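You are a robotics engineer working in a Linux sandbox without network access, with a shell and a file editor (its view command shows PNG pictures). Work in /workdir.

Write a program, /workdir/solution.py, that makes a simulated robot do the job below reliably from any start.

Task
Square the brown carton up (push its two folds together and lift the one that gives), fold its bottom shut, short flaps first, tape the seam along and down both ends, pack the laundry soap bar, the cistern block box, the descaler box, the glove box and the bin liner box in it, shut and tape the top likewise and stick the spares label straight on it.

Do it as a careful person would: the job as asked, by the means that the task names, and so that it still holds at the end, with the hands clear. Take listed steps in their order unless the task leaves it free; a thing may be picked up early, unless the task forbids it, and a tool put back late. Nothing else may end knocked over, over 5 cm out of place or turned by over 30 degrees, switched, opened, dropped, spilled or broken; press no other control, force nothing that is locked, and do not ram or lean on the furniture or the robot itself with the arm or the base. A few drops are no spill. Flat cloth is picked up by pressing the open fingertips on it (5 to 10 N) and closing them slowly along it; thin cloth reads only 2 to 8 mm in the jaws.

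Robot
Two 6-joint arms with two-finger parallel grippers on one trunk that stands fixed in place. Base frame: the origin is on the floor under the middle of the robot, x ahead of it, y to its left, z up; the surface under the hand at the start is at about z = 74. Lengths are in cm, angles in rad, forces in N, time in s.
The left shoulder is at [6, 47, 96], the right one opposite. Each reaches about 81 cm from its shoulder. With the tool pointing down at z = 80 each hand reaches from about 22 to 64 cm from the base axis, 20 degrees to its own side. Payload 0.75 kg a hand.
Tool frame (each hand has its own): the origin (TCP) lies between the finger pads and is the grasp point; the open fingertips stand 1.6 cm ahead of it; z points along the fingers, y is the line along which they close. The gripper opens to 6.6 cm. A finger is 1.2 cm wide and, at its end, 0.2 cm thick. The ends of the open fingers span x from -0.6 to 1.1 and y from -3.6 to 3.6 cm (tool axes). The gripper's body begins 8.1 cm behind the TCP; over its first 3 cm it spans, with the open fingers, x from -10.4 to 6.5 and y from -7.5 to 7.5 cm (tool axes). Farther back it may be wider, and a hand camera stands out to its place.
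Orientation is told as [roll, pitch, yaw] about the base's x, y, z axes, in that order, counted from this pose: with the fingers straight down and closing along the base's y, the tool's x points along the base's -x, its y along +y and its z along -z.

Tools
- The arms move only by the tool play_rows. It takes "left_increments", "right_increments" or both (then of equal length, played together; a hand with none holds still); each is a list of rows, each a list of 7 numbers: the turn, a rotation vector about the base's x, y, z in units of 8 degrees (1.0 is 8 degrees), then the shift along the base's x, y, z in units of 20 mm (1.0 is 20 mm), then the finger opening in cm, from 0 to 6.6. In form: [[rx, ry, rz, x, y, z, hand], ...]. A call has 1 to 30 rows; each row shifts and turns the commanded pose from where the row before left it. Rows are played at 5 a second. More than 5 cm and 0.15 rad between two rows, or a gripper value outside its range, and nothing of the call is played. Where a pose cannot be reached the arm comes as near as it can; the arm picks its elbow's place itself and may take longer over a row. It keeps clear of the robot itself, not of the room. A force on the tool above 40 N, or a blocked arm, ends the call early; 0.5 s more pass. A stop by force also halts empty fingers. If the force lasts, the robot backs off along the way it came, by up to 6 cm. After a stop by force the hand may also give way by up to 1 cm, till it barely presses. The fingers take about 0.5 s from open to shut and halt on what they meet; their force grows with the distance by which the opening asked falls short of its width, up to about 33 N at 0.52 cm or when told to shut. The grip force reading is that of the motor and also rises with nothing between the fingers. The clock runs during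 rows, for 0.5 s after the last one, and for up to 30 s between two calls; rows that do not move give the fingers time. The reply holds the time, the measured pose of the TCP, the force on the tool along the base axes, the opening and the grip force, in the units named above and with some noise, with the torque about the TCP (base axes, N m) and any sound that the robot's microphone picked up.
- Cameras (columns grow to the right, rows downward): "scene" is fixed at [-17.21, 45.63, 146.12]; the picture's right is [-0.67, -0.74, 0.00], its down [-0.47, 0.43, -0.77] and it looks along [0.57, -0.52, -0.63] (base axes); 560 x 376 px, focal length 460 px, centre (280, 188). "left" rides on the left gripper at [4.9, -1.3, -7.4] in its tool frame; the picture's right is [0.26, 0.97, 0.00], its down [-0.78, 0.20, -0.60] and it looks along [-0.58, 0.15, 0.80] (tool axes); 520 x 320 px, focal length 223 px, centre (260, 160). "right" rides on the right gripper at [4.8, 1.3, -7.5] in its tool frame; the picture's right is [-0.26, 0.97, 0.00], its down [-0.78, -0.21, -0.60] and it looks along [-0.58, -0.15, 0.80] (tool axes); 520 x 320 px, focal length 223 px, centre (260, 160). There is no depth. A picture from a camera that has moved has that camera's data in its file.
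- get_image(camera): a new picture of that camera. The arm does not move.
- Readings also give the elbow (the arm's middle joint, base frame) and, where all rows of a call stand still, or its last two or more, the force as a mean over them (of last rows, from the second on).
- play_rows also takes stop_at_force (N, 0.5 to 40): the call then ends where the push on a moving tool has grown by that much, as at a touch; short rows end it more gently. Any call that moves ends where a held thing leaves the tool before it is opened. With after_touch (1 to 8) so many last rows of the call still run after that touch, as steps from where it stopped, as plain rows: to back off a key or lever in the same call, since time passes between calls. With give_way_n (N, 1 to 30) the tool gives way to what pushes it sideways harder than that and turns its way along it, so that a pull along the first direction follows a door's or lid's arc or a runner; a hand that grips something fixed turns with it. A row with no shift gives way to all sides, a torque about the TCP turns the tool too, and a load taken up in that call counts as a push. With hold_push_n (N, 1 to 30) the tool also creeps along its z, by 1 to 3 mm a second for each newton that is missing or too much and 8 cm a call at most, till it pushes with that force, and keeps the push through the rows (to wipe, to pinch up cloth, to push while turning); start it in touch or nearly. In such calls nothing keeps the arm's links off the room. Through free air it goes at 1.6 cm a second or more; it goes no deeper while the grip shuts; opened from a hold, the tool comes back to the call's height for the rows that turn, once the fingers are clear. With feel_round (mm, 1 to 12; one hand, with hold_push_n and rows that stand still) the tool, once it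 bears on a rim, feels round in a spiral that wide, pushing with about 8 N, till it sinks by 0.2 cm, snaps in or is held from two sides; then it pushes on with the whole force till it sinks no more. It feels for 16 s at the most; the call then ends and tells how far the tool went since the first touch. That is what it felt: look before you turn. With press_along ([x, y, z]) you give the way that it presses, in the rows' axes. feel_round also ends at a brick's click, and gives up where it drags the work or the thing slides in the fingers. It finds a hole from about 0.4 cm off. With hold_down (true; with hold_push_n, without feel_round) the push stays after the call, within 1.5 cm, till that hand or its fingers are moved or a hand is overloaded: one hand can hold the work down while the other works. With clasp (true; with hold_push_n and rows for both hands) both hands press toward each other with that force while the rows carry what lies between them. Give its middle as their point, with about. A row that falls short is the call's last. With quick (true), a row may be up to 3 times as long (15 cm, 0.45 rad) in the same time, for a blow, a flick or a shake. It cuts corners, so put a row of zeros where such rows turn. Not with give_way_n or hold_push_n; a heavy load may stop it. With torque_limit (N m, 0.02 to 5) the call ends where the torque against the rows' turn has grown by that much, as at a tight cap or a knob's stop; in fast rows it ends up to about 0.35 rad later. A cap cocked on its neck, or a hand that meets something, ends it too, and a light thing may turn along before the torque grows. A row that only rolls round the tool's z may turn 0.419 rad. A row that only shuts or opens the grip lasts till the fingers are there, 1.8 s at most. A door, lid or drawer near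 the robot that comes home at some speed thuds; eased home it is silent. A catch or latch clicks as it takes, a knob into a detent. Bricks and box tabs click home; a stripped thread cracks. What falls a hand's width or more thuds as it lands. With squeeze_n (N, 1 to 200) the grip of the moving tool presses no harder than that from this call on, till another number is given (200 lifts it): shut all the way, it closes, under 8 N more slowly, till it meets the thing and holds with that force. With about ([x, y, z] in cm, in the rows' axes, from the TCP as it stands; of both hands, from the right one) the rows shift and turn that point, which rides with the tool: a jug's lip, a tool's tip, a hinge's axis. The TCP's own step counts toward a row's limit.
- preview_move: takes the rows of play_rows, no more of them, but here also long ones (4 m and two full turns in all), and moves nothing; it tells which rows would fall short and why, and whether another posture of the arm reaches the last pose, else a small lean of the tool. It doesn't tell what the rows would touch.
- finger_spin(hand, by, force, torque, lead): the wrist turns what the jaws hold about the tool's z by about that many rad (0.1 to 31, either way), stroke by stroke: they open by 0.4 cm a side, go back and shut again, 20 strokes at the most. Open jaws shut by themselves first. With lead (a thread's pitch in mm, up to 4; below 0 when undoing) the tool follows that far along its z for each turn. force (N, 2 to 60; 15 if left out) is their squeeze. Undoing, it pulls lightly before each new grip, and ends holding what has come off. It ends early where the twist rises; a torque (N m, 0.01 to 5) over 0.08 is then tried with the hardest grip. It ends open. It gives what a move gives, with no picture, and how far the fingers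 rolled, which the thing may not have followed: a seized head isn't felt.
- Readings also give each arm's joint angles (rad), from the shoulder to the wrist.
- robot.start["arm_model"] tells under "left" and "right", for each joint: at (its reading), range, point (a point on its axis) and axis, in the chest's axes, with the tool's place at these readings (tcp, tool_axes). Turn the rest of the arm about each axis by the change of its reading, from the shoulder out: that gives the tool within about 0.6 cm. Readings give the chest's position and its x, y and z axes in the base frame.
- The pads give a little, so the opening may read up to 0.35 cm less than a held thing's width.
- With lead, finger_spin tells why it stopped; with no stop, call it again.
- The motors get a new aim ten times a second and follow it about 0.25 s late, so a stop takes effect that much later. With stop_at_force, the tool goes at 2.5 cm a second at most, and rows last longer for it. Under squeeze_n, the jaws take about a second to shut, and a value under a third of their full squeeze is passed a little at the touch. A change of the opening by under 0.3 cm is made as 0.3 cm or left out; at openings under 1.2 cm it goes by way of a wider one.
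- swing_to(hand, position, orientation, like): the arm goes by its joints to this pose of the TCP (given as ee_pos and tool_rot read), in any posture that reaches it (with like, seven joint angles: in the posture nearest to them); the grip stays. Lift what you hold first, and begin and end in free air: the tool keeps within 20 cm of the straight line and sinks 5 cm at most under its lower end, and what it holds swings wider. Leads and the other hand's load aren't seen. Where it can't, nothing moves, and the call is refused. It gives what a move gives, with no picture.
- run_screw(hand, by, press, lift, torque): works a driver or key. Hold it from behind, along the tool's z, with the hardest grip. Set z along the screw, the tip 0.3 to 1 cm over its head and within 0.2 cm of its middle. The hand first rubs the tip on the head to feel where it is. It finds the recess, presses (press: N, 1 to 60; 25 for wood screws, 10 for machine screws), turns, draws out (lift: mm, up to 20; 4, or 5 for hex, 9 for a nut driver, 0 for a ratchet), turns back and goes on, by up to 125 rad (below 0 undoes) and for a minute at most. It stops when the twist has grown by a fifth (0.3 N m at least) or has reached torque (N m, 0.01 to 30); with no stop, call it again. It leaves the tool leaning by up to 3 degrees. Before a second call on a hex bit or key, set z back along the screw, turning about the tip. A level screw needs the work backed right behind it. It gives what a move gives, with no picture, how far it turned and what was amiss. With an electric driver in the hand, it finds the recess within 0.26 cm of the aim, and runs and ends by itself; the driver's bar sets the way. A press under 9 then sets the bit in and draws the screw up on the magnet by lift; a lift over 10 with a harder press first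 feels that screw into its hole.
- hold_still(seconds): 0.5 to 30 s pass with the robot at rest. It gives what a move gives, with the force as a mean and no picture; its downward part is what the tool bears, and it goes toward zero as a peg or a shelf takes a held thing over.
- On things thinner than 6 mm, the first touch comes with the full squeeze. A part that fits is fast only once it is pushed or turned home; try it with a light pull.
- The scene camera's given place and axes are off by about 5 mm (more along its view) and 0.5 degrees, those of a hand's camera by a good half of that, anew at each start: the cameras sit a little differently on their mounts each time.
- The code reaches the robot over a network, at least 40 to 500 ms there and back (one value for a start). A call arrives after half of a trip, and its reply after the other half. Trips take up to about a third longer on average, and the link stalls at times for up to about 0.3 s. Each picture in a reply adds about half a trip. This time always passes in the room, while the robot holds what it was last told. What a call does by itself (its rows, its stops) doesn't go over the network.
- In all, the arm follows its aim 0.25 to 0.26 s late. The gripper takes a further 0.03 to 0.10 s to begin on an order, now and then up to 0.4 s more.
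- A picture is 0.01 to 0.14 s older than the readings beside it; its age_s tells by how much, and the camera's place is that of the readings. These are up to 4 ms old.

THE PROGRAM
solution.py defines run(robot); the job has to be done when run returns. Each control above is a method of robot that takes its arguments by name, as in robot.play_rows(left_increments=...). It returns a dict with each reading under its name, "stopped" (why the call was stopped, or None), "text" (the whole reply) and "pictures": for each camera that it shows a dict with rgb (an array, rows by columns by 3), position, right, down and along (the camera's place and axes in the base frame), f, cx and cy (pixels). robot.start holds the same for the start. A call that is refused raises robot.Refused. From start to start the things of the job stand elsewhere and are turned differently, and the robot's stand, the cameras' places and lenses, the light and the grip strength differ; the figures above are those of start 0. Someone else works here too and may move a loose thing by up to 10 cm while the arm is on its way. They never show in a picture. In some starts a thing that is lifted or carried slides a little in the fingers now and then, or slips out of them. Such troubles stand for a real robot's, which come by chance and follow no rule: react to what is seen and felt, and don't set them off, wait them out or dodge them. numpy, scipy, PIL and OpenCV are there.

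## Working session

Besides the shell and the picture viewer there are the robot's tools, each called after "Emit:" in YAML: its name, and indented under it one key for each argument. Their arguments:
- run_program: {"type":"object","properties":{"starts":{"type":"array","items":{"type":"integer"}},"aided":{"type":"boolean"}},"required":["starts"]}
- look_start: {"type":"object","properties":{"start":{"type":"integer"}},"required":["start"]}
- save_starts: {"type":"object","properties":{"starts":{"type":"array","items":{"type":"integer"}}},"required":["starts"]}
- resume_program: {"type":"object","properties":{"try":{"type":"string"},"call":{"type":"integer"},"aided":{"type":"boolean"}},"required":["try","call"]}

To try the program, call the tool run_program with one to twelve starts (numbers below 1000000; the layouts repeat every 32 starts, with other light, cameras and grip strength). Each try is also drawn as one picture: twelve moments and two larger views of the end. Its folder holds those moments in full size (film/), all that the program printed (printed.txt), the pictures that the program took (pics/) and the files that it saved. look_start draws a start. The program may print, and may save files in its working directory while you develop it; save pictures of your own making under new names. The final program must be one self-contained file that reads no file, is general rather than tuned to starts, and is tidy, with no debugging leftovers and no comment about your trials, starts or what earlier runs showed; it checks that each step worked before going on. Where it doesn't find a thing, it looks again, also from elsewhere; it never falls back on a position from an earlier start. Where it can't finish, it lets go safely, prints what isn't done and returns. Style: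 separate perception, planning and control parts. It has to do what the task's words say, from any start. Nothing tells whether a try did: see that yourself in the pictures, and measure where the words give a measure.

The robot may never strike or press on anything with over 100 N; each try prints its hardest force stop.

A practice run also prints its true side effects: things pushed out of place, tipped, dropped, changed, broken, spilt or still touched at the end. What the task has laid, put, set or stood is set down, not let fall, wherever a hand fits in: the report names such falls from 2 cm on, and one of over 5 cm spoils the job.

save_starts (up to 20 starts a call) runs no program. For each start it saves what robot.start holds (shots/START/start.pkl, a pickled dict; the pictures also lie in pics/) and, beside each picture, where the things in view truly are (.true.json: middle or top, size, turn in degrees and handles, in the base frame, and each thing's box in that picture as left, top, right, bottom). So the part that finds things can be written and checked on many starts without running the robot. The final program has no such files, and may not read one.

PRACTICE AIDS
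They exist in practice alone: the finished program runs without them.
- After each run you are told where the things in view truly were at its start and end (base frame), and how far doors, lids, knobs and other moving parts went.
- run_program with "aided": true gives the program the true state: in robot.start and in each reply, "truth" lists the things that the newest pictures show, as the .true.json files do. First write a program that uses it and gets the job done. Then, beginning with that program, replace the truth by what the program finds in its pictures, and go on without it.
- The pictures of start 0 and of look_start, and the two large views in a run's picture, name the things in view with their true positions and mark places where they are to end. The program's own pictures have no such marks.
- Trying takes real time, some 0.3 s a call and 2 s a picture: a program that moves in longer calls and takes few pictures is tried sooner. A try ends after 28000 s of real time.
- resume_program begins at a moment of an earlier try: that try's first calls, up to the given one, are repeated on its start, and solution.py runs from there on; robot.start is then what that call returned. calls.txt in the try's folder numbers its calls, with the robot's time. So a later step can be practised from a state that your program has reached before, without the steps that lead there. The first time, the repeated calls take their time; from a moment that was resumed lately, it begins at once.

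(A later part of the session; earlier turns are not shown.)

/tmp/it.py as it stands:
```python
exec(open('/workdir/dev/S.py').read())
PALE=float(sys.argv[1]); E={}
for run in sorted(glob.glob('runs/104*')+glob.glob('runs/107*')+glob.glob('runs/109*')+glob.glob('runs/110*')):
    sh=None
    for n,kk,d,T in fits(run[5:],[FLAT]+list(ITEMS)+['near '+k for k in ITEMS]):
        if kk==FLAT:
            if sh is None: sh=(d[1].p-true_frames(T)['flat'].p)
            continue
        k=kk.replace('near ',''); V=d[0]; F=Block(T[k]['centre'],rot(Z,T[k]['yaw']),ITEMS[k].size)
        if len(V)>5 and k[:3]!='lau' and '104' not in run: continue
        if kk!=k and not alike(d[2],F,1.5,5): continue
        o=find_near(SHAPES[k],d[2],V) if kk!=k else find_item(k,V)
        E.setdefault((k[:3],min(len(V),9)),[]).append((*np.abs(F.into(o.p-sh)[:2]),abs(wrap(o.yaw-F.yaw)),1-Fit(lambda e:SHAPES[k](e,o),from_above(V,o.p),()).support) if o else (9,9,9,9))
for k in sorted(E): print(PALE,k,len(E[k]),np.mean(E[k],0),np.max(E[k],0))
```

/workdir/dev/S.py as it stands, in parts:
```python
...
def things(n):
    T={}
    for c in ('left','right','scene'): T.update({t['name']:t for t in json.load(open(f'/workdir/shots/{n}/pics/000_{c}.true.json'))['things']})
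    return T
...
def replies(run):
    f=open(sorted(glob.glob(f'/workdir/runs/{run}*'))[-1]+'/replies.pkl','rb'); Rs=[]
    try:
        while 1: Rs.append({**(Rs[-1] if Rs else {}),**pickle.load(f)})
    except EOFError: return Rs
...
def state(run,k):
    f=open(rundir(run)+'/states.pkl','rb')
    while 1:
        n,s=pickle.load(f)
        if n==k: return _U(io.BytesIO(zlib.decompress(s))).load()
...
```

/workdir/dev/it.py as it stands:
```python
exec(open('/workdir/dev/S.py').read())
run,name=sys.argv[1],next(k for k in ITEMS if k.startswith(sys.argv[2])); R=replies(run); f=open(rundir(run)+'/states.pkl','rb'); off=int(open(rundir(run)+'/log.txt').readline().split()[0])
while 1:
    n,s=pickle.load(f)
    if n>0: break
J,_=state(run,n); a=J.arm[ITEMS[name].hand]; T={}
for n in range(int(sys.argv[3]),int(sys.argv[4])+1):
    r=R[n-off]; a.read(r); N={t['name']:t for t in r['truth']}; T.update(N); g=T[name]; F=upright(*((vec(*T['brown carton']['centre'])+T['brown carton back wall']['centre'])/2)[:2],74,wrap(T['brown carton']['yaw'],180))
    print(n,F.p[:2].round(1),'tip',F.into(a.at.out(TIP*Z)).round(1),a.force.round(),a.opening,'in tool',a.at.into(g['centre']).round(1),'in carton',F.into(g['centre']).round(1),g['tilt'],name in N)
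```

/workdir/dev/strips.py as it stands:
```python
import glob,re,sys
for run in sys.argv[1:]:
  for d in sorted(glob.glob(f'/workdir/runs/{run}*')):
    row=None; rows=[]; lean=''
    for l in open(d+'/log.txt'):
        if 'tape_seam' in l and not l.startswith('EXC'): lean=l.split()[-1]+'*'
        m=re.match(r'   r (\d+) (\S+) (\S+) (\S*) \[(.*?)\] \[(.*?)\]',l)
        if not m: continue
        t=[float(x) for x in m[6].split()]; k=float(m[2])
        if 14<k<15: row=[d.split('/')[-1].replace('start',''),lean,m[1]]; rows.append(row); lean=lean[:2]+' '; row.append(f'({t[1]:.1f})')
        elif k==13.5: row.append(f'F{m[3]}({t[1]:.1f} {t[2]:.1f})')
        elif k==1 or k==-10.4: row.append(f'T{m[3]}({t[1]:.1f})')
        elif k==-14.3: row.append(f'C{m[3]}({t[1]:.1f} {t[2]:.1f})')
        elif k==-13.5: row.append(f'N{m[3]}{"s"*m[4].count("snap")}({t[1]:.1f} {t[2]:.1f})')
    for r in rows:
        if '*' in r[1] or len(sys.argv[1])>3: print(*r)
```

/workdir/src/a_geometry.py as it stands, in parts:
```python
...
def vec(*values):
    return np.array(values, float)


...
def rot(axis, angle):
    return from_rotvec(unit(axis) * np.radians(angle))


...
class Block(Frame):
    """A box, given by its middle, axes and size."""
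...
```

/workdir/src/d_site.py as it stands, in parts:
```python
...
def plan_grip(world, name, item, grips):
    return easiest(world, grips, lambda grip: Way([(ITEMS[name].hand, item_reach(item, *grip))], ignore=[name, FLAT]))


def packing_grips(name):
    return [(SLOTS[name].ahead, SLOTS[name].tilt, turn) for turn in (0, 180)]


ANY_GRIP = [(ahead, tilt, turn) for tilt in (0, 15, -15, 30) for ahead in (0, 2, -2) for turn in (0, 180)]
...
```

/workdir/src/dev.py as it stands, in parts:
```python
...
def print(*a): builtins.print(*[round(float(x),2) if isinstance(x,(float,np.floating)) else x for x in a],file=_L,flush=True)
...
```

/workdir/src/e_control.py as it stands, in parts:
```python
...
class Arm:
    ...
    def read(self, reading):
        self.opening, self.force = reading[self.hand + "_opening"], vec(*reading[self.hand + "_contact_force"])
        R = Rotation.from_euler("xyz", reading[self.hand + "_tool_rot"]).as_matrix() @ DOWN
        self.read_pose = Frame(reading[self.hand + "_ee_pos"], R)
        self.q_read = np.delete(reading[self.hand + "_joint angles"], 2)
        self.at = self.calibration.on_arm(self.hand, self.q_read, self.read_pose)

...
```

```bash
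cd /workdir; python3 dev/strips.py 138 | cut -c1-260; echo; tail -40 runs/141_start52/log.txt | cut -c1-200
```

```text
138_45 78* 237 (-0.2) F2(-0.2 -0.1) T4(0.2) T6(0.7) C0(-0.3 0.6) N2(-0.3 -5.7)
138_45 66* 607 (-0.6) F2(-0.6 0.2) T4(0.2) T6(0.7) C0(0.4 0.6) N2(-0.3 -4.4)
138_46 78* 234 (0.8) F3(-0.3 -0.3) T4(-0.6) T2(0.0)
138_46 66* 630 (-0.5) F3(0.5 0.2) T4(1.3) T6(1.1) C0(0.9 0.5) N2(-0.0 -4.4)
138_47 78* 230 (0.4) F3(0.4 -0.6) T4(0.5) T6(0.8) C0(-0.1 0.1) N2(-0.1 -5.5)
138_47 66* 586 (0.2) F2(0.7 -0.5) T4(1.4) T6(1.8) C0(1.5 0.3) N2s(0.8 -5.0)
138_48 78* 279 (0.7) F2(0.5 -0.7) T4(0.1) T5(0.2) C0(-0.3 -0.3) N2(-0.8 -6.4)
138_48 66* 693 (0.5) F2(0.3 -0.6) T4(0.3) T6(0.4) C0(0.3 0.2) N1s(-1.0 -5.6)
138_52 78* 243 (-0.2) F3(0.5 -0.7) T4(0.9) T5(0.2) C0(-0.3 0.0) N1(-1.2 -7.3)
138_52 66* 648 (0.2) F2(0.7 -0.4) T3(0.7) T6(1.0) C0(1.9 0.2) N0ss(-0.2 -7.3)
138_52 66* 722 (0.3) F2(0.9 -0.5) T-1(1.8)
138_52 66* 791 (0.4) F2(0.6 -0.4) T-1(2.2)
138_52 66* 882 (0.0) F2(0.8 -0.5) T-1(2.1)
138_55 78* 228 (-0.9) F3(-0.3 -0.5) T4(0.9) T5(0.6) C0(0.2 -0.0) N2(-0.1 -5.7)
138_56 78* 219 (-0.9) F2(0.3 -0.6) T4(1.4) T5(1.6) C0(0.9 0.2) N2(-0.4 -6.2)
138_56 66* 582 (-1.0) F2(0.6 -0.3) T-1(1.3)
138_57 78* 309 (-0.9) F3(0.1 -0.8) T-1(1.2)
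138_59 78* 221 (0.2) F2(0.5 -0.4) T5(0.9) T5(0.9) C0(0.1 0.3) N2(-0.3 -5.2)
138_59 66* 599 (0.2) F2(0.2 0.4) T4(0.3) T6(0.4) C0(0.2 1.0) N2(-1.1 -4.4)
138_60 78* 243 (0.1) F2(0.5 -0.9) T4(0.5) T5(0.7) C0(0.1 0.0) N1(-0.9 -6.9)
138_60 66* 604 (0.3) F2(1.0 -0.4) T-1(1.1)
138_60 66* 664 (0.3) F1(1.1 -0.5)
138_60 66* 722 (0.0) F2(1.0 -0.5) T-1(1.1)
138_60 66* 800 (0.3) F2(1.1 -0.5) T-1(1.8)
138_61 78* 236 (0.0) F3(-0.3 -0.7) T5(0.1) T5(-0.5) C0(-0.6 0.2) N2(-0.1 -4.7)
138_61 66* 593 (0.4) F2(0.7 -0.1) T4(0.1) T6(0.3) C0(0.1 0.7) N3(-0.3 -4.2)
138_62 78* 282 (-0.6) F3(-0.4 -0.5) T4(0.3) T5(0.3) C0(0.1 0.0) N2(-0.3 -5.3)
138_62 66* 634 (-0.0) F2(0.5 -0.2) T4(0.7) T6(1.2) C0(0.7 0.9) N2(-0.6 -5.1)

625 take_gun
625 settle_gun
   r 648 14.5 0  [14.2 -0.1 -5.2] [14.  -0.3 -5.3] 1.2
648 saved 26.2
  649 13.5 0.0 -4.0 0.0 0.0 0.0 '' [13.5  0.  -4. ] L7 h[-5.2  0.1 -1.8] sw1 pry0.7 o2.2 F[16.  6. -7.]
  650 13.5 -0.3 -4.0 -3.0 0.0 -12.0 'rip' [13.3  0.2 -4. ] L7 h[-4.8  1.  -1.9] sw-2 pry-8.9 o2.42 F[17.  4. -8.]
  651 13.5 -0.4 -3.2 -3.0 0.5 -12.0 'rip' [13.3  0.2 -3.4] L7 h[-4.8  1.2 -2. ] sw-2 pry-9.8 o2.45 F[  6.   1. -11.]
  652 13.5 -0.6 -2.5 -3.0 1.0 -12.0 '' [13.3 -0.1 -2.4] L7 h[-4.8  1.1 -1.9] sw-1 pry-9.6 o2.45 F[12.  3. -9.]
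  653 13.5 -0.7 -1.2 -3.0 1.0 -12.0 'rip' [13.3  0.2 -1.3] L7 h[-4.8  1.1 -1.9] sw-2 pry-9.7 o2.45 F[  7.   1. -10.]
  654 13.5 -0.8 0.2 -3.0 1.0 -12.0 'rip' [12.9  0.2  0.7] L7 h[-4.7  1.2 -2. ] sw-2 pry-10.3 o2.45 F[ 4.  1. -8.]
  655 13.5 -0.8 0.4 0.0 1.0 0.0 '' [13.4 -0.1  0.7] L7 h[-4.6  0.1 -2. ] sw-1 pry0.6 o2.2 F[ 1.  1. -8.]
  658 13.5 -0.4 1.5 0.0 2.0 0.0 '' [13.5 -0.1  1.8] L6 h[-4.6  0.1 -2. ] sw-2 pry0.9 o2.2 F[ 3. -0. -9.]
  659 13.5 0.0 2.5 0.0 3.0 0.0 '' [13.5  0.2  3.1] L6 h[-4.6  0.1 -2. ] sw-1 pry1.0 o2.2 F[ 3.  1. -9.]
  660 12.2 0.0 2.8 -0.5 2.5 0.0 '' [11.7  0.8  3.4] L4 h[-4.6  0.1 -2. ] sw-2 pry1.1 o2.2 F[17.  7. -5.]
  661 11.0 0.0 3.0 -1.0 2.0 0.0 '' [10.   0.9  3.6] L2 h[-4.6  0.1 -2. ] sw-1 pry0.6 o2.2 F[16.  7. -4.]
  662 10.9 0.0 2.3 -1.0 -1.5 0.0 '' [9.9 0.8 2.8] L2 h[-4.6  0.1 -2. ] sw-2 pry0.6 o2.2 F[ 2.  1. -2.]
  663 10.8 0.0 1.6 -1.0 -5.0 0.0 '' [10.   0.6  1.6] L3 h[-4.6  0.1 -2. ] sw-2 pry0.3 o2.2 F[-1.  0. -0.]
  664 11.7 0.0 1.6 0.0 -7.0 0.0 '' [11.9 -0.4  1.4] L4 h[-4.6  0.1 -2. ] sw-2 pry0.5 o2.2 F[-12.  -6.  -4.]
  665 11.2 0.0 1.6 -1.0 -8.0 0.0 '' [11.8 -0.4  1.4] L4 h[-4.6  0.1 -2. ] sw-1 pry0.4 o2.2 F[6. 2. 1.]
   r 666 1 3  [0.9 0.2 1.5] [0.8 0.5 1.4] 0.4
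   r 669 -10.4 3  [-10.8  -0.2   1.4] [-11.    0.7   1.4] 0.4
669 saved
  670 -10.8 0.0 1.6 0.0 -2.0 0.0 '' [-11.2   1.1   2.2] L24 h[-4.8 -0.1 -2.1] sw-2 pry1.5 o2.2 F[ 7.  7. -8.]
  672 -11.5 0.0 1.6 0.0 -1.0 0.0 '' [-11.7   0.5   2.7] L65 h[-4.8 -0.2 -2.1] sw-2 pry1.4 o2.2 F[1. 1. 1.]
  673 -14.3 0.0 1.2 0.0 0.0 0.0 '' [-14.2   0.6   2.6] L66 h[-4.8 -0.2 -2.1] sw-2 pry1.3 o2.2 F[ 1. -3. -1.]
  674 -14.3 0.0 -0.8 0.0 0.0 0.0 '' [-14.1   0.7   1.1] L67 h[-4.9 -0.2 -2.1] sw-2 pry0.7 o2.2 F[0. 2. 1.]
  677 -13.5 0.0 -0.8 0.0 -0.5 0.0 '' [-13.5  -0.    0.5] L66 h[-4.9 -0.2 -2.1] sw-1 pry1.2 o2.2 F[-0.  6. -9.]
  678 -13.5 0.5 -0.8 3.0 -0.5 0.0 '' [-11.6  -0.3   1.3] L68 h[-4.8 -0.2 -2.1] sw-1 pry0.9 o2.2 F[-0. -6.  0.]
  679 -13.5 0.8 -1.2 4.3 -0.5 6.6 '' [-10.2  -0.3   2.5] L73 h[-4.8 -0.3 -2.1] sw-1 pry1.2 o2.2 F[ 1. -5. -0.]
  680 -13.5 0.8 -2.0 4.3 -0.6 7.7 '' [-10.1  -0.2   2. ] L74 h[-4.8 -0.3 -2.1] sw-1 pry1.6 o2.2 F[-1. -5.  1.]
  681 -13.5 0.9 -2.7 4.3 -0.8 8.8 '' [-10.    0.1   1.5] L75 h[-4.8 -0.2 -2.1] sw-2 pry1.3 o2.2 F[-2. -4.  1.]
  682 -13.5 1.0 -3.4 4.3 -0.9 9.9 '' [-9.7 -0.2  1.2] L76 h[-4.8 -0.3 -2.1] sw-1 pry1.4 o2.2 F[ 0. -6.  2.]
  683 -13.5 1.0 -4.2 4.3 -1.0 11.0 '' [-9.4  0.2  1.2] L79 h[-4.8 -0.2 -2.1] sw-2 pry1.2 o2.2 F[-1. -5.  2.]
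  684 -13.5 0.5 -3.9 0.0 0.0 11.0 '' [-11.4   0.7   1.1] L78 h[-4.8 -0.3 -2.1] sw-1 pry1.4 o2.2 F[  1.   7. -11.]
```

```bash
cd /workdir; sed -n '/^315/,$p' runs/138_start55/log.txt | cut -c1-230 | head -30; cat dev/q.py; python3 dev/q.py 138_start55 338 356
```

```text
315 STEP 9
315 pack laundry
   c 327 5 (32.5 -6.4 -4) sh3 [ 0  0 -1  5] e[ 0.   0.6 -0. ] y-4.0 bb90 fb90 lb90 rb90 lw88
   g 335 laundry e(-8.9 1.7 3) -> None
  ! 344 ["stopped in row 5 (left hand): the force on the tool changed by as much as was asked; the commanded pose now lies on the row's line, as far along as the tool got"]
  ! 353 ["stopped in row 5 (left hand): the force on the tool changed by as much as was asked; the commanded pose now lies on the row's line, as far along as the tool got"]
  ! 362 ["stopped in row 6 (left hand): the force on the tool changed by as much as was asked; the commanded pose now lies on the row's line, as far along as the tool got"]
  ! 371 ["stopped in row 6 (left hand): the force on the tool changed by as much as was asked; the commanded pose now lies on the row's line, as far along as the tool got"]
EXC Failure('the fingers do not get round the laundry soap bar') [('run', 2532), ('attempt', 2364), ('g', 2456), ('g', 2456), ('pack', 2014), ('put_in', 2006), ('pick', 1963), ('approach', 1947)]
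exec(open('/workdir/dev/S.py').read())
run=sys.argv[1]; R=replies(run); off=int(open(rundir(run)+'/log.txt').readline().split()[0])
for n in range(int(sys.argv[2]),int(sys.argv[3])+1):
    r=R[n-off]; T={t['name'][13:]:t for t in r.get('truth') or []}
    print(n,*[f"{h[0]}{vec(*r[h+'_ee_pos']).round(1)} F{vec(*r[h+'_contact_force']).round().astype(int)} o{r[h+'_opening']:.1f}" for h in HANDS],*[''.join(w[0] for w in k.split()[:2])+f"{t['now']:.0f}" for k,t in T.items() if 'now' in t and abs(t['now'])>1.5 and k not in('right wall','back wall')],*[f"{k[:1]}{T[k]['centre']}" for k in ('','back wall') if k in T][:1])
338 l[43.9 26.9 90.3] F[ 6 -4 -3] o6.6 r[ 29.1 -46.2 104.2] F[-2  0 -4] o6.5 rb90 [51.9, -58.1, 76.9]
339 l[47.9 35.6 90.8] F[-7  0 -1] o6.6 r[ 29.1 -46.2 104.2] F[-1  0 -4] o6.5 [51.9, -58.1, 76.9]
340 l[47.9 35.6 90.8] F[-7  0 -1] o6.6 r[ 29.1 -46.2 104.2] F[-1  0 -4] o6.5 fb90 [51.9, -58.1, 76.9]
341 l[47.9 35.6 90.8] F[-7  0 -1] o6.6 r[ 29.1 -46.2 104.2] F[-1  0 -4] o6.5 fb90 [51.9, -58.1, 76.9]
342 l[51.8 24.6 84.5] F[-2  1  2] o6.6 r[ 29.1 -46.2 104.2] F[ 0  1 -5] o6.5 fb90 rb90 [51.9, -58.1, 76.9]
343 l[51.8 24.6 84.5] F[-2  1  2] o6.6 r[ 29.1 -46.2 104.2] F[ 0  1 -5] o6.5 rb90 bb90 [51.9, -58.1, 76.9]
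344 l[53.1 25.6 81. ] F[ 3 -2  2] o6.5 r[ 29.1 -46.2 104.2] F[0 0 1] o6.5 rb90 [51.9, -58.1, 76.9]
345 l[51.5 24.3 84.6] F[ 6 -3 -3] o6.6 r[ 29.1 -46.2 104.2] F[1 0 1] o6.5 rb90 bb90 [51.9, -58.1, 76.9]
346 l[52.7 25.  91.8] F[-9  4 -1] o6.6 r[ 29.1 -46.2 104.2] F[0 0 0] o6.5 rb90 [51.9, -58.1, 76.9]
347 l[52.7 25.  91.8] F[-9  4 -1] o6.6 r[ 29.1 -46.2 104.2] F[0 0 0] o6.5 rb90 [51.9, -58.1, 76.9]
348 l[55.9 33.9 90.5] F[-8  1  1] o6.6 r[ 29.1 -46.2 104.2] F[0 0 1] o6.5 [51.9, -58.1, 76.9]
349 l[55.9 33.9 90.5] F[-8  1  1] o6.6 r[ 29.1 -46.2 104.2] F[0 0 1] o6.5 [51.9, -58.1, 76.9]
350 l[55.9 33.9 90.5] F[-8  1  1] o6.6 r[ 29.1 -46.2 104.2] F[0 0 1] o6.5 [51.9, -58.1, 76.9]
351 l[51.6 24.8 83.6] F[ 7 -6 -3] o6.6 r[ 29.1 -46.2 104.2] F[0 0 0] o6.5 rb90 bb90 [51.9, -58.1, 76.9]
352 l[51.6 24.8 83.6] F[ 7 -6 -3] o6.6 r[ 29.1 -46.2 104.2] F[0 0 0] o6.5 rb90 bb90 [51.9, -58.1, 76.9]
353 l[53.5 25.6 81. ] F[-1  1  0] o6.6 r[ 29.1 -46.2 104.2] F[0 1 0] o6.5 rb90 [51.9, -58.1, 76.9]
354 l[51.7 24.3 84.7] F[ 8 -5 -5] o6.6 r[ 29.1 -46.2 104.2] F[ 0 -1  1] o6.5 rb90 bb90 [51.9, -58.1, 76.9]
355 l[52.8 25.  92. ] F[-9  4 -1] o6.6 r[ 29.1 -46.2 104.2] F[0 0 0] o6.5 rb90 [51.9, -58.1, 76.9]
356 l[52.8 25.  92. ] F[-9  4 -1] o6.6 r[ 29.1 -46.2 104.2] F[0 0 0] o6.5 rb90 [51.9, -58.1, 76.9]
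```

```bash
cd /workdir; cat src/d_site.py; sed -n 240,273p src/d_plan.py
```

```text
# ======================================================================
# Planning: what goes where on the table
# ======================================================================

FEASIBLE = 3.0


def prints(world, name, start, goal):
    """The points that a thing passes as it slides from one place to another."""
    ends = [(*start.p, start.yaw), (*goal.p, start.yaw + wrap(goal.yaw - start.yaw))]
    return [block.surface() for key in np.linspace(*ends, 12) for block in world.bulk(name, upright(*key))]


def standing_way(bed, goal):
    return max((standing_up(bed, goal, lean) for lean in (0, 15, 30)), key=lambda path: min(0.3, ease("right", path[::3])))


def squaring_room(flat, bed, skew, goal):
    """The hands' paths from the flat carton to the one that stands at the goal, and the points that it passes."""
    keys, up = sum(squaring_keys(flat, bed, skew).values(), []), standing_way(bed, goal)[::2]
    points = np.vstack([tube_points(*key) for key in keys if not key.gap])
    return ([(hand, sweep(partial(fold_pose, hand), keys, 2, 0.15)) for hand in HANDS] + [("right", up)],
            [points[points[:, 2] > TABLE + 2.5]] + carried(lying_tube(bed).bulk, up))


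def squaring_options(flat):
    """Where the opened carton may be laid to be stood up from there, and how the left hand may be skewed to open it."""
    return [(upright(x, flat.p[1] + aside, TABLE, yaw), skew)
            for yaw, aside, x, skew in product((-90, -80), (-2, -5, 1), (38, 41, 35), (0, 12, -12))]


def plan_squaring(world, goal):
    flat = world.things[FLAT]
    return easiest(world, squaring_options(flat), lambda option: Way(*squaring_room(flat, *option, goal), [FLAT]))


def plan_sliding(world, goal):
    """A place near the flat carton where it can be opened as it is turned, or else where it can be turned square."""
    flat = world.things[FLAT]

    def shifting(place):
        paths, load = squaring_room(place, *squaring_options(place)[0], goal)
        return Way(paths, load + prints(world, FLAT, flat, place), [FLAT])

    def turning(place):
        unturned = Frame(place.p, flat.R)
        return Way(sliding_paths(unturned, place).items(),
                   prints(world, FLAT, flat, unturned) + prints(world, FLAT, unturned, place), [FLAT])
    spots = sorted(product(max(35, world.near_edge + 10) + vec(0, 2, 4, 6), range(-22, -3, 2), [TABLE]),
                   key=lambda spot: np.linalg.norm(spot - flat.p))
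    plan = easiest(world, [Frame(spot, flat.R) for spot in spots], shifting)
    return plan if plan[2] < FEASIBLE - 1 else easiest(world, [upright(*spot, -90) for spot in spots], turning)


def carton_places(world):
    """Where the carton is worked on: in the reach of both hands and to the right of the label feeder.

    Where it would overhang the table, it stands farther out and nearer to the arm that has to stretch most.
    """
    feeder = np.vstack([block.surface() for name in (FEEDER, LABEL) for block in world.bulk(name)])
    out = np.clip((world.near_edge - 25) / 4.5, 0, 1)
    wanted = {"bottom": vec(35, -6.5, 1) + out * vec(3.5, -3, -3), "packing": vec(33.3, -6.5, -3) + out * vec(3.2, 2, 0),
              "top": vec(40.7, -6.5, -3)}
    return {name: upright(x, (feeder[feeder[:, 0] < x + 14, 1] - 11.5).min(initial=y), TABLE, yaw)
            for name, (x, y, yaw) in wanted.items()}


def work_way(*places):
    """The room that the carton takes at its places, and the hands when they tip it over."""
    first = places[0]
    keys = sum(tipping_keys(upturned(first).rim, upright(41, first.p[1], TABLE, first.yaw)).values(), [])
    return Way([(hand, sweep(partial(clasp_pose, hand), keys, 2, 0.15)) for hand in HANDS],
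               [place.block(span((-14.5, -11, 0), (14.5, 11, 2))).surface(2) for place in places])


def gun_way(gun):
    turned = gun_turned(gun, gun_turn(gun))
    up = gun_raising(turned, GUN_IN_TOOL)[::3]
    return Way([("right", up)], [turned.out(GUN_BODY)] + [Frame(*pose[:2]).out(GUN_IN_TOOL.out(GUN_BODY)) for pose in up], [GUN])


def plan_fetching(world, gun, home):
    """Paths that hoist the gun from wherever it lies, and that lay it at its home the right side up."""
    def paths(along, turn, back):
        return gun_hoisting(gun, along, turn, back), gun_hoisting(home, along, turn + 180 * (gun.R[2, 2] < 0), 4)[::-1]

    def way(option):
        passed = [tipped(gun, pitch, option[2] * pitch / 88).out(GUN_BODY) for pitch in (40, 65, 88)]
        return Way([("right", path[::2]) for path in paths(*option)], passed, [GUN])
    return paths(*easiest(world, product((-10, -7), (0, 180), (12, 24, 0)), way)[0])


def plan_grip(world, name, item, grips):
    return easiest(world, grips, lambda grip: Way([(ITEMS[name].hand, item_reach(item, *grip))], ignore=[name, FLAT]))


def packing_grips(name):
    return [(SLOTS[name].ahead, SLOTS[name].tilt, turn) for turn in (0, 180)]


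ANY_GRIP = [(ahead, tilt, turn) for tilt in (0, 15, -15, 30) for ahead in (0, 2, -2) for turn in (0, 180)]


def plan_parking(world, name, grip, reserved):
    """The nearest free spot where a small box is off the reserved ways and can be gripped for packing."""
    item, hand = world.things[name], ITEMS[name].hand
    taken = np.vstack([way.points for way in reserved] + [block.surface(1) for block in world.obstacles([name])])
    taken = KDTree(taken[taken[:, 2] < TABLE + 6, :2])
    places = grid(upright(0, 0, item.p[2], 0), np.arange(24, 62, 2), np.arange(4, 82, 2) * SIDE[hand][1]).reshape(-1, 3)
    places = places[np.argsort(np.linalg.norm(places - item.p, axis=1))]
    for room in (3.5, 1.5):
        for place, turn in product(places[taken.query(places[:, :2])[0] > room + 2], (0, 30, -30, 60, -60, 90)):
            spot = Block(place, rot(Z, heading(place - shoulder(hand)) + turn - grip[2]), item.size)
            if (taken.query(spot.surface()[:, :2])[0].min() > room and world.on_table(spot.surface(20), 0.5)
                    and plan_grip(world, name, spot, [grip])[2] < 0.05
                    and plan_grip(world, name, spot, packing_grips(name))[2] < 0.05):
                return spot
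    raise Failure(f"there is no room for the {name}")

# Each thing's place on the carton's floor, how far ahead of its middle it is gripped, and how the hand
# tilts toward the robot and leans to the left so that the gripper's body fits between the flaps.
Slot = namedtuple("Slot", "x y ahead tilt lean")
SLOTS = dict(zip(ITEMS, (Slot(6.0, -4.8, -1.0, 28, 25), Slot(-5.8, -5.5, 1.5, 0, 25), Slot(6.8, 0.5, -1.2, 33, 0),
                         Slot(-5.6, 5.3, 1.3, 0, -25), Slot(-4.6, 0.0, 0.6, 0, 0))))
BITE = 1.9


def item_reach(item, ahead, tilt, turn):
    """Down to where the fingers stand on either side of a thing that lies flat."""
    R = item.R @ rot(Z, turn)
    tool = R @ rot(Y, -tilt) @ DOWN
    return advance(Pose(item.p + R @ vec(ahead, 0, item.size[2] / 2 - BITE) - TIP * tool[:, 2], tool, OPEN))


def packing_pose(x, tilt, y, height, lean, grip):
    """Carton frame, on the table: the fingertips at a place in the open carton."""
    R = rot(X, -lean) @ rot(Y, -tilt) @ DOWN
    return Pose(vec(x, y, height) - TIP * R[:, 2], R, grip)


def packing_paths(floor, name):
    """By stages: in over the flap on the hand's side, down until the thing's lower edge is on the floor, and out."""
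    slot, ((_, width, height), hand, _) = SLOTS[name], ITEMS[name]
    side, free = SIDE[hand][1], width + 0.9
    low = 0.8 + (height - BITE) * cosd(slot.lean) + width / 2 * abs(sind(slot.lean))
    way = [(side * y, z, side * 25) for y, z in ((-1, 25), (-2, 18.5), (-4.3, 15.5), (-4.3, 11))] + [(slot.y, 7.5, slot.lean)]
    stages = {"in": [(*key, 0) for key in way], "down": [(*way[-1], 0), (slot.y, low, slot.lean, 0)],
              "out": [(*key, free) for key in [(slot.y, low, slot.lean)] + way[::-1]]}
    return {stage: [floor.pose(pose) for pose in sweep(partial(packing_pose, slot.x + slot.ahead, slot.tilt), keys)]
            for stage, keys in stages.items()}
```

```bash
cd /workdir; cat dev/v; cat dev/S.py | head -60; ls runs/138_start55/pics | tail -12; python3 dev/it.py 138_start55 "laundry soap bar" 338 372 | tail -8; grep -n "ITEMS = " -A8 src/*.py | head -14
```

```text
#!/usr/bin/env python3
"""v [cols] [scale] [slice] : montage of the pictures of the newest run (hand pictures turned upright)"""
import sys,glob,os,json
sys.path.insert(0,'/workdir/dev')
from mont import mont
from PIL import Image
run=os.environ.get('RUN')
run=sorted(glob.glob(f'/workdir/runs/{run}*'))[-1] if run else max(glob.glob('/workdir/runs/*'),key=lambda d:int(os.path.basename(d).split('_')[0]))
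f=sorted([x for x in glob.glob(run+'/pics/*.png') if '/000_' not in x],key=lambda x:int(os.path.basename(x).split('_')[0]))
cols=int(sys.argv[1]) if len(sys.argv)>1 else 3; sc=float(sys.argv[2]) if len(sys.argv)>2 else 1
if len(sys.argv)>3:
    a=sys.argv[3]
    if ':' in a: f=eval('f['+a+']')
    elif a.isalpha(): f=[x for x in f if a in os.path.basename(x)]
    elif '-' in a: lo,hi=map(int,a.split('-')); f=[x for x in f if lo<=int(os.path.basename(x).split('_')[0])<=hi]
    else: f=[x for x in f if int(os.path.basename(x).split('_')[0]) in eval('['+a+']')]
ims=[]
for x in f:
    i=Image.open(x).convert('RGB')
    j=x[:-4]+'.json'
    if os.path.exists(j) and json.load(open(j))['down'][2]>0: i=i.rotate(180)
    ims.append(i)
print(run,len(f))
mont(ims,'/workdir/v/a.png',cols,sc,[os.path.basename(x) for x in f])
import glob,pickle,time,sys,json,os
exec(''.join(open(f).read() for f in sorted(glob.glob('/workdir/src/[a-f]*_*.py'))))
np.set_printoptions(precision=2,suppress=True,linewidth=200)
def things(n):
    T={}
    for c in ('left','right','scene'): T.update({t['name']:t for t in json.load(open(f'/workdir/shots/{n}/pics/000_{c}.true.json'))['things']})
    return T
def flat_of(n):
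    t=things(n)['brown carton inside']; R=rot(Z,t['yaw']); return Frame(vec(*t['top'][:2],74)+R@vec(8.5,4.8,0),R)
def replies(run):
    f=open(sorted(glob.glob(f'/workdir/runs/{run}*'))[-1]+'/replies.pkl','rb'); Rs=[]
    try:
        while 1: Rs.append({**(Rs[-1] if Rs else {}),**pickle.load(f)})
    except EOFError: return Rs
def cal10():
    C=Calibration(); C.offset={'right':np.radians([-.99,-.12,.15,3.49,-.5,-.76]),'left':np.radians([-1.54,-.11,-.39,4.38,2.31,-3.63])}; C.foot={'right':vec(-.09,-.36,.03),'left':vec(.37,.17,-.05)}; return C
def run_view(run,name,C=None):
    from PIL import Image
    f=sorted(glob.glob(f'/workdir/runs/{run}*'))[-1]+'/pics/'+name; j=json.load(open(f+'.json')); j['rgb']=np.array(Image.open(f+'.png').convert('RGB')); cam=name.split('_')[1]; q=None
    if cam!='scene':
        def d(r):
            R=Rotation.from_euler('xyz',r[cam+'_tool_rot']).as_matrix()@DOWN; return np.linalg.norm(R@camera_mount(cam).p+r[cam+'_ee_pos']-j['position'])
        q=np.delete(min(replies(run),key=d)[cam+'_joint angles'],2)
    v=View(cam,j,q); return C.correct(v) if C else v
def rectify(v,o,u,w,nu,nw,s=20):
    g=np.mgrid[0:nw*s,0:nu*s]/s; P=o+g[1][...,None]*u+g[0][...,None]*w; m=v.project(P).astype(np.float32); return cv2.remap(v.rgb,m[...,0],m[...,1],cv2.INTER_LINEAR)
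def show(ims,cols=3,sc=1,names=None):
    sys.path.insert(0,'/workdir/dev'); from mont import mont; from PIL import Image
    mont([Image.fromarray(np.ascontiguousarray(i)) for i in ims],'/workdir/v/a.png',cols,sc,names or ['']*len(ims))
COL={'laundry soap bar':(230,200,0),'cistern block box':(0,80,220),'descaler box':(0,160,60),'glove box':(240,100,160),'bin liner box':(130,60,190),'label feeder':(60,60,60),'spares label':(170,170,170),'red tape gun':(220,0,0)}
def blocks_of(n):
    T=things(n); B={k:Block(t['centre'],rot(Z,t['yaw']),t['size']) for k,t in T.items() if 'tilt' in t and 'brown carton' not in k}
    if 'label feeder' not in B and 'spares label' in B: l=B['spares label']; B['label feeder']=Block(l.out((0,2.5,-3.75)),l.R,(12,11.8,7.5))
    return B
def top_map(B,s=3):
    im=np.full((70*s,130*s,3),255,np.uint8); px=lambda P:np.round(np.c_[(55-P[:,1])*s,(85-P[:,0])*s]).astype(np.int32)
    for x in range(20,85,10): cv2.line(im,(0,(85-x)*s),(130*s,(85-x)*s),(225,225,225) if x!=40 else (190,190,190))
    for y in range(-70,55,10): cv2.line(im,((55-y)*s,0),((55-y)*s,70*s),(225,225,225) if y else (190,190,190))
    for k,b in B.items():
        P=px(b.out(np.array([(1,1,0),(1,-1,0),(-1,-1,0),(-1,1,0)])*b.size/2))
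        cv2.fillPoly(im,[P],COL[k]) if k in COL else cv2.polylines(im,[P],True,(150,90,30) if 'flat' in k else (0,0,0))
    return im,px
class W0:
    table=74
    def __init__(s,n): s.things=blocks_of(n)
def start_views(n):
    s=pickle.load(open(f'/workdir/shots/{n}/start.pkl','rb'))
    return {c:View(c,p,None if c=='scene' else np.delete(s[c+'_joint angles'],2)) for c,p in s['pictures'].items()}
def survey(s):
    """calibrated survey views, truth, calibration, track points"""
    f=sorted(glob.glob(f'/workdir/runs/*_start{s}/views.pkl'))[-1]; D,T=pickle.load(open(f,'rb')); V=[View(n,p,q) for n,q,p in D]
    hid={h:finger_mask([v for v in V if v.name==h]) for h in HANDS}
    if not os.path.exists(f+'.cal'):
        t=time.time(); C,n,tr,miss=calibrate(V,hid); print(s,n,'t',round(time.time()-t,1),'median miss',np.median(miss).round(2),np.bincount(tr.owner[miss<1]))
        for h in HANDS: print('  ',h,np.degrees(C.offset[h]),C.foot[h],C.mount[h].p)
        pickle.dump(({k:(m.p,m.R) for k,m in C.mount.items()},C.foot,C.offset,tr.points[np.unique(tr.track[miss<1])]),open(f+'.cal','wb'))
    m,foot,off,pts=pickle.load(open(f+'.cal','rb')); C=Calibration(); C.mount={k:Frame(*a) for k,a in m.items()}; C.foot,C.offset=foot,off
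    for v in V: v.hidden=hid.get(v.name)
    return [C.correct(v) for v in V],T,C,pts
SURV=sorted({int(f.split('start')[1].split('/')[0]) for f in glob.glob('/workdir/runs/*/views.pkl')})
407_left.json
407_left.png
408_scene.json
408_scene.png
410_left.json
410_left.png
414_left.json
414_left.png
416_left.json
416_left.png
417_scene.json
417_scene.png
365 [32.5 -7. ] tip [18.  34.4 16. ] [-10.   5.  -2.] 6.57 in tool [-3.3  1.  16.2] in carton [21.8 37.3  1.7] 0 True
366 [32.5 -7. ] tip [19.9 42.5 14.9] [-10.   2.  -0.] 6.57 in tool [-3.9  0.9 15.3] in carton [21.8 37.3  1.7] 0 True
367 [32.5 -7. ] tip [19.9 42.5 14.9] [-10.   2.  -0.] 6.57 in tool [-3.9  0.9 15.3] in carton [21.8 37.3  1.7] 0 True
368 [32.5 -7. ] tip [19.9 42.5 14.9] [-10.   2.  -0.] 6.57 in tool [-3.9  0.9 15.3] in carton [21.8 37.3  1.7] 0 True
369 [32.5 -7. ] tip [17.6 34.7  8. ] [ 9. -5. -3.] 6.57 in tool [-1.3 -0.8  9.4] in carton [21.8 37.3  1.7] 0 True
370 [32.5 -7. ] tip [17.6 34.7  8. ] [ 9. -5. -3.] 6.57 in tool [-1.3 -0.8  9.4] in carton [21.8 37.3  1.7] 0 True
371 [32.5 -7. ] tip [19.8 35.5  5.6] [ 2. -2.  2.] 6.53 in tool [-0.5  0.3  6.3] in carton [21.8 37.3  1.7] 0 True
372 [32.5 -7. ] tip [17.5 34.2  9. ] [ 8. -5. -4.] 6.57 in tool [-1.2 -0.2 10.6] in carton [21.8 37.3  1.7] 0 True
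src/b_things.py:13:ITEMS = {"laundry soap bar": Item((9.5, 5.2, 3.4), "left", Colour(54, 11, 0.33)),
src/b_things.py-14-         "cistern block box": Item((9.8, 5.0, 3.0), "left", Colour(220, 16, 0.22)),
src/b_things.py-15-         "descaler box": Item((8.2, 4.4, 3.6), "left", Colour(145, 25, 0.17)),
src/b_things.py-16-         "glove box": Item((10.5, 5.0, 3.8), "right", Colour(332, 18, 0.15)),
src/b_things.py-17-         "bin liner box": Item((11.0, 4.4, 4.0), "right", Colour(268, 22, 0.15))}
src/b_things.py-18-FLAT, CARTON, GUN, LABEL, FEEDER, LEAFLET = "flat carton", "carton", "tape gun", "label", "label feeder", "leaflet"
src/b_things.py-19-HALF_LENGTH, HALF_WIDTH, WALL, FLAP = 12.2, 8.7, 10.6, 8.3
src/b_things.py-20-UPRIGHT = 15
src/b_things.py-21-FLAT_SIZE = vec(40.7, 27.7, 1.0)
```

```bash
cd /workdir; ls runs/138_start55/pics/*.png | tail -14 | xargs -n1 basename | tr '\n' ' '; RUN=138_start55 dev/v 2 1 "410,417"; python3 - <<'E'
exec(open('/workdir/dev/S.py').read())
R=replies('138_start55')
for n in (343,344,352,353,370,371): print(n,R[n]['clock'],R[n]['left_joint angles'],R[n]['left_tool_rot'],R[n]['left_elbow'])
J,T=state('138_start55',315)
for k in ('label feeder','spares label','laundry soap bar'): print(k,T.get(k))
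print(R[344]['text'][:900])
E
```

```text
389_left.png 390_scene.png 392_left.png 396_left.png 398_left.png 399_scene.png 401_left.png 405_left.png 407_left.png 408_scene.png 410_left.png 414_left.png 416_left.png 417_scene.png /workdir/runs/138_start55 2
343 931.2 [0.62, 0.559, 0.0, 1.578, -0.578, 0.869, 1.585] [-0.061, -0.48, 0.63] [22.98, 34.81, 118.3]
344 934.5 [0.586, 0.637, 0.0, 1.573, -0.618, 0.792, 1.609] [-0.057, -0.483, 0.627] [24.9, 34.52, 116.59]
352 947.7 [0.616, 0.571, 0.0, 1.585, -0.572, 0.864, 1.567] [-0.037, -0.47, 0.607] [23.31, 34.69, 118.0]
353 951.2 [0.579, 0.642, 0.0, 1.567, -0.618, 0.78, 1.613] [-0.077, -0.482, 0.639] [25.01, 34.5, 116.49]
370 981.1 [0.616, 0.574, 0.0, 1.581, -0.571, 0.869, 1.569] [-0.035, -0.468, 0.613] [23.39, 34.7, 117.91]
371 984.9 [0.581, 0.642, 0.0, 1.562, -0.625, 0.775, 1.607] [-0.08, -0.488, 0.63] [25.0, 34.5, 116.5]
label feeder {'name': 'label feeder', 'centre': [51.5, 15.4, 77.7], 'size': [12.0, 11.8, 7.5], 'yaw': -87.0, 'tilt': 0, 'foot_top_z': [74.0, 81.5], 'n': 315}
spares label {'name': 'spares label', 'centre': [48.9, 15.2, 81.5], 'size': [7.6, 11.4, 0.0], 'yaw': -87.0, 'tilt': 0, 'foot_top_z': [81.4, 81.6], 'n': 315}
laundry soap bar {'name': 'laundry soap bar', 'centre': [48.2, 30.1, 75.7], 'size': [9.5, 5.2, 3.4], 'yaw': 37.0, 'tilt': 0, 'foot_top_z': [74.0, 77.4], 'n': 315}
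clock: 934.5
left_ee_pos: [53.07, 25.65, 80.99]
left_tool_rot: [-0.057, -0.483, 0.627]
left_contact_force: [2.7, -1.7, 1.9]
left_moment: [-0.36, -0.16, -0.15]
left_opening: 6.53
left_grip_force: 0.0
left_joint angles: [0.586, 0.637, 0.0, 1.573, -0.618, 0.792, 1.609]
left_elbow: [24.9, 34.52, 116.59]
right_ee_pos: [29.08, -46.17, 104.18]
right_tool_rot: [0.007, 0.059, 0.03]
right_contact_force: [-0.2, 0.0, 1.1]
right_moment: [0.05, 0.08, -0.01]
right_opening: 6.53
right_grip_force: 0.1
right_joint angles: [0.03, -0.382, 0.0, 2.018, 0.007, 1.566, 0.0]
right_elbow: [0.29, -47.21, 126.09]
left joints allow a turn about the tool's z of: [4.538, -1.396]
chest position: [-0.02, 0.0, 96.01]
chest axes: [[1.0, 0.0, 0.0001], [0.0, 1.0, 0.0], [-0.0001, 0.0, 1.0]]
stopped in row 5 (left hand): the force on the tool changed by as much as was asked; the commanded pose now lies on the row's line, as fa
```

View /workdir/v/a.png

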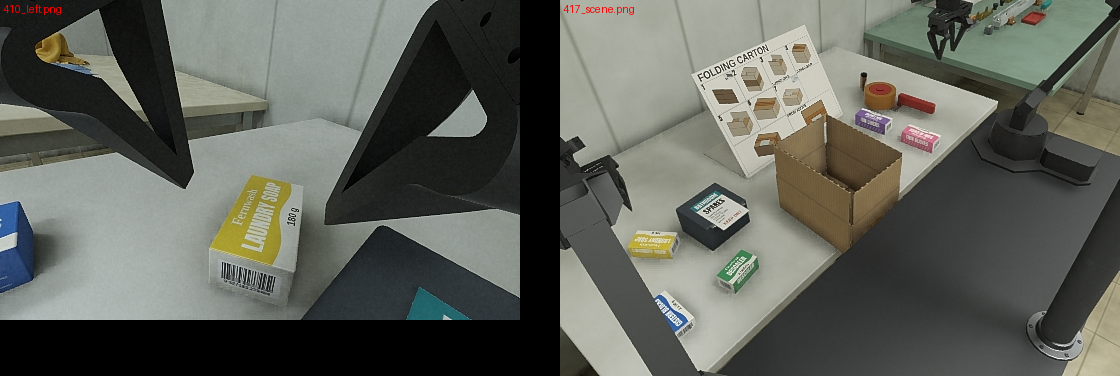

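```bash
cd /workdir; export OMP_NUM_THREADS=1; python3 - <<'E'
exec(open('/workdir/dev/S.py').read())
J,T=state('138_start55',315)
n='laundry soap bar'; it=J.world.things[n]
b=Block(vec(56.8,28.7,it.p[2]),rot(Z,35),it.size)
for g in (packing_grips(n),ANY_GRIP): o=plan_grip(J.world,n,b,g); print(o[0],o[2])
E
cat src/c_travel.py | sed -n 60,132p; grep -n "def slid" -A12 src/*.py | cut -d- -f3- ; grep -n "def find_held" -A22 src/b_things.py
```

```text
(-1.0, 28, 0) 29.028148768975406
(0, 0, 0) 0.0
            chain = [1]
            while chain[0] != 0:
                chain.insert(0, before[chain[0]])
            for a, b in zip(chain, chain[1:]):
                if (a, b) not in checked and not self.is_free(nodes[a], nodes[b], margin):
                    cost[a, b] = np.inf
                    break
                checked.add((a, b))
            else:
                return [nodes[k] for k in chain]
        return None


def joint_steps(hand, a, b):
    """An eased run of joint angles from a (left out) to b, each step fit for a row."""
    n = 2
    while True:
        run = [a + (b - a) * (1 - np.cos(np.pi * k / n)) / 2 for k in range(n + 1)]
        poses = [forward(hand, q)[:2] for q in run]
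        if np.abs(np.diff(run, axis=0)).max() < 0.2 and all(
                np.linalg.norm(u[0] - v[0]) < 3.2 and np.trace(u[1] @ v[1].T) > 1 + 2 * np.cos(0.12)
                for u, v in zip(poses, poses[1:])):
            return run[1:]
        n += 1 + n // 6


def straight_stretch(run):
    """Where the wrist first comes nearly straight in a run of joint angles, and where it is past that."""
    bends = np.abs(np.array(run)[:, 4])
    first = next(iter(np.flatnonzero(bends < 0.22)), len(run))
    past = next((k for k in range(first, len(run)) if bends[k] > 0.22), len(run) - 1)
    return (first, past) if bends.min() < 0.12 or first < past < len(run) - 1 else (len(run), len(run))


class Way:
    """Paths of the hands and the points that their load passes: how freely the arms follow them, and what is in the way."""

    def __init__(self, paths, load=(), ignore=()):
        self.freedom, self.ignore = min(ease(hand, path) for hand, path in paths), ignore
        hands = np.array([gripper_points(pose.grip) @ pose.R.T + pose.p for _, path in paths for pose in path])
        self.headroom = hands[:, 2 * len(FINGER):, 2].min() - TABLE + 0.3
        self.points = np.vstack([*hands, *load])

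    def gap(self, blocks):
        return min(block.distance(self.points).min() for block in blocks)

    def blocked_by(self, world):
        return [name for name in ITEMS if name in world.things and name not in self.ignore and self.gap(world.bulk(name)) < 1]

    def cost(self, world):
        if self.freedom < 0.03:
            return np.inf
        room = min(self.headroom, self.gap(world.obstacles([*ITEMS, *self.ignore])))
        return 0.5 * len(self.blocked_by(world)) + 10 * max(0, 0.15 - self.freedom) + 4 * max(0, 1.3 - room) ** 2


def carried(block, path):
    """The points that a block passes when it rides with the tool from a path's first pose on."""
    held = Frame(*path[0][:2]).into(block.surface())
    return [Frame(*pose[:2]).out(held) for pose in path]


def easiest(world, options, way_of):
    """The option whose way costs least, that way and its cost. Options come in the order of preference."""
    best = None
    for option in options:
        way = way_of(option)
        cost = way.cost(world)
        if best is None or cost < best[2] - 0.05:
            best = option, way, cost
        if cost < 0.05:
            break
    return best
src/b_things.py:194:def slid(held, swivel, x=0.0, z=0.0, roll=0.0):
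    """A frame in the tool's frame after it has moved between the pads. To roll, it has to prise them apart."""
    R = rot(Z, roll) @ rot(Y, swivel)
    return Frame(vec(x, 0, z) + Z - R @ Z, R).frame(held)


def find_held(shape, tool, held, views, support, steps=(4, 0.5, 0.5)):
    """Where a thing lies in the tool's frame that lay at `held` in it. A roll is left out, as the jaws undo it."""
    guesses = [(angle, 0, 0, 0)[:len(steps)] for angle in (-30, -15, 0, 15, 30)]
    fit = best_fit(lambda eye, *values: shape(eye, tool.frame(slid(held, *values))), views, guesses, steps, 2)
    return slid(held, *fit.refined(steps).values[:3]) if fit.support > support else None



src/d_plan.py:13:def sliding_paths(flat, goal):
    """By hand, just over the flat carton: one stroke of fingertips toward the goal. One hand shifts it, two turn it."""
    turn = np.clip(wrap(goal.yaw - flat.yaw), -45, 45) * (np.linalg.norm(goal.p - flat.p) < 3)
    hands, apart = (HANDS, 11) if abs(turn) > 5 else (("right",), 0)

    def pose_at(hand, part):
        tips = upright(*flat.p + part * (goal.p - flat.p), (part - 0.5) * turn).out(apart * SIDE[hand] + 2 * Z)
        outward = unit((tips - shoulder(hand)) * (1, 1, 0))
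        R = tool_axes(0.15 * outward - Z, -outward)
        return Pose(tips - TIP * R[:, 2], R, OPEN)
    paths = sweep_both(pose_at, [(0,), (1,)], 0.7, 0.05)
    return {hand: paths[hand] for hand in hands}


src/f_job.py:127:    def slide_flat(self, goal):
        """One stroke of the fingertips on the flat carton."""
        paths = sliding_paths(self.world.things[FLAT], goal)
        for hand in reversed(paths):
            self.body.travel(hand, descent(paths[hand][0], 6) + paths[hand])
            self.body.move(hand, paths[hand][0], free=True)
            self.body.feel(hand, TABLE)
        self.body.follow({hand: dragged(path, self.arm[hand].want.p[2]) for hand, path in paths.items()}, hold_push_n=8)
        self.body.follow({hand: descent(self.arm[hand].want, 6)[::-1] for hand in paths})

    def place_flat(self):
        """Make room to open the carton, sliding it if need be; gives the plan for opening it."""
        goal = None
200:def find_held(shape, tool, held, views, support, steps=(4, 0.5, 0.5)):
201-    """Where a thing lies in the tool's frame that lay at `held` in it. A roll is left out, as the jaws undo it."""
202-    guesses = [(angle, 0, 0, 0)[:len(steps)] for angle in (-30, -15, 0, 15, 30)]
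203-    fit = best_fit(lambda eye, *values: shape(eye, tool.frame(slid(held, *values))), views, guesses, steps, 2)
204-    return slid(held, *fit.refined(steps).values[:3]) if fit.support > support else None
205-
206-
207-def find_leaflet(spots):
208-    """The leaning sheet on which most of the spots beyond the things lie, as a thick block."""
209-    spots = spots[span((50, -70, TABLE + 3), (98, 40, TABLE + 30)).distance(spots) < 0]
210-
211-    def on_sheet(R):
212-        depths = spots @ R[:, 0]
213-        counts, edges = np.histogram(depths, np.arange(-60, 120, 0.5))
214-        return spots[np.abs(depths - edges[np.convolve(counts, (1, 1)).argmax()]) < 0.5] @ R
215-    R = max((rot(Z, yaw) @ rot(Y, lean) for yaw in range(-40, 41) for lean in range(20, 41, 2)), key=lambda R: len(on_sheet(R)))
216-    if len(on_sheet(R)) < 40:
217-        return None
218-    low, high = np.percentile(on_sheet(R), (1.5, 98.5), axis=0) + ((0, -7, -6), (10, 3, 1))
219-    return Block(R @ (low + high) / 2, R, high - low)
220-
221-
222-def find_table(views):
```

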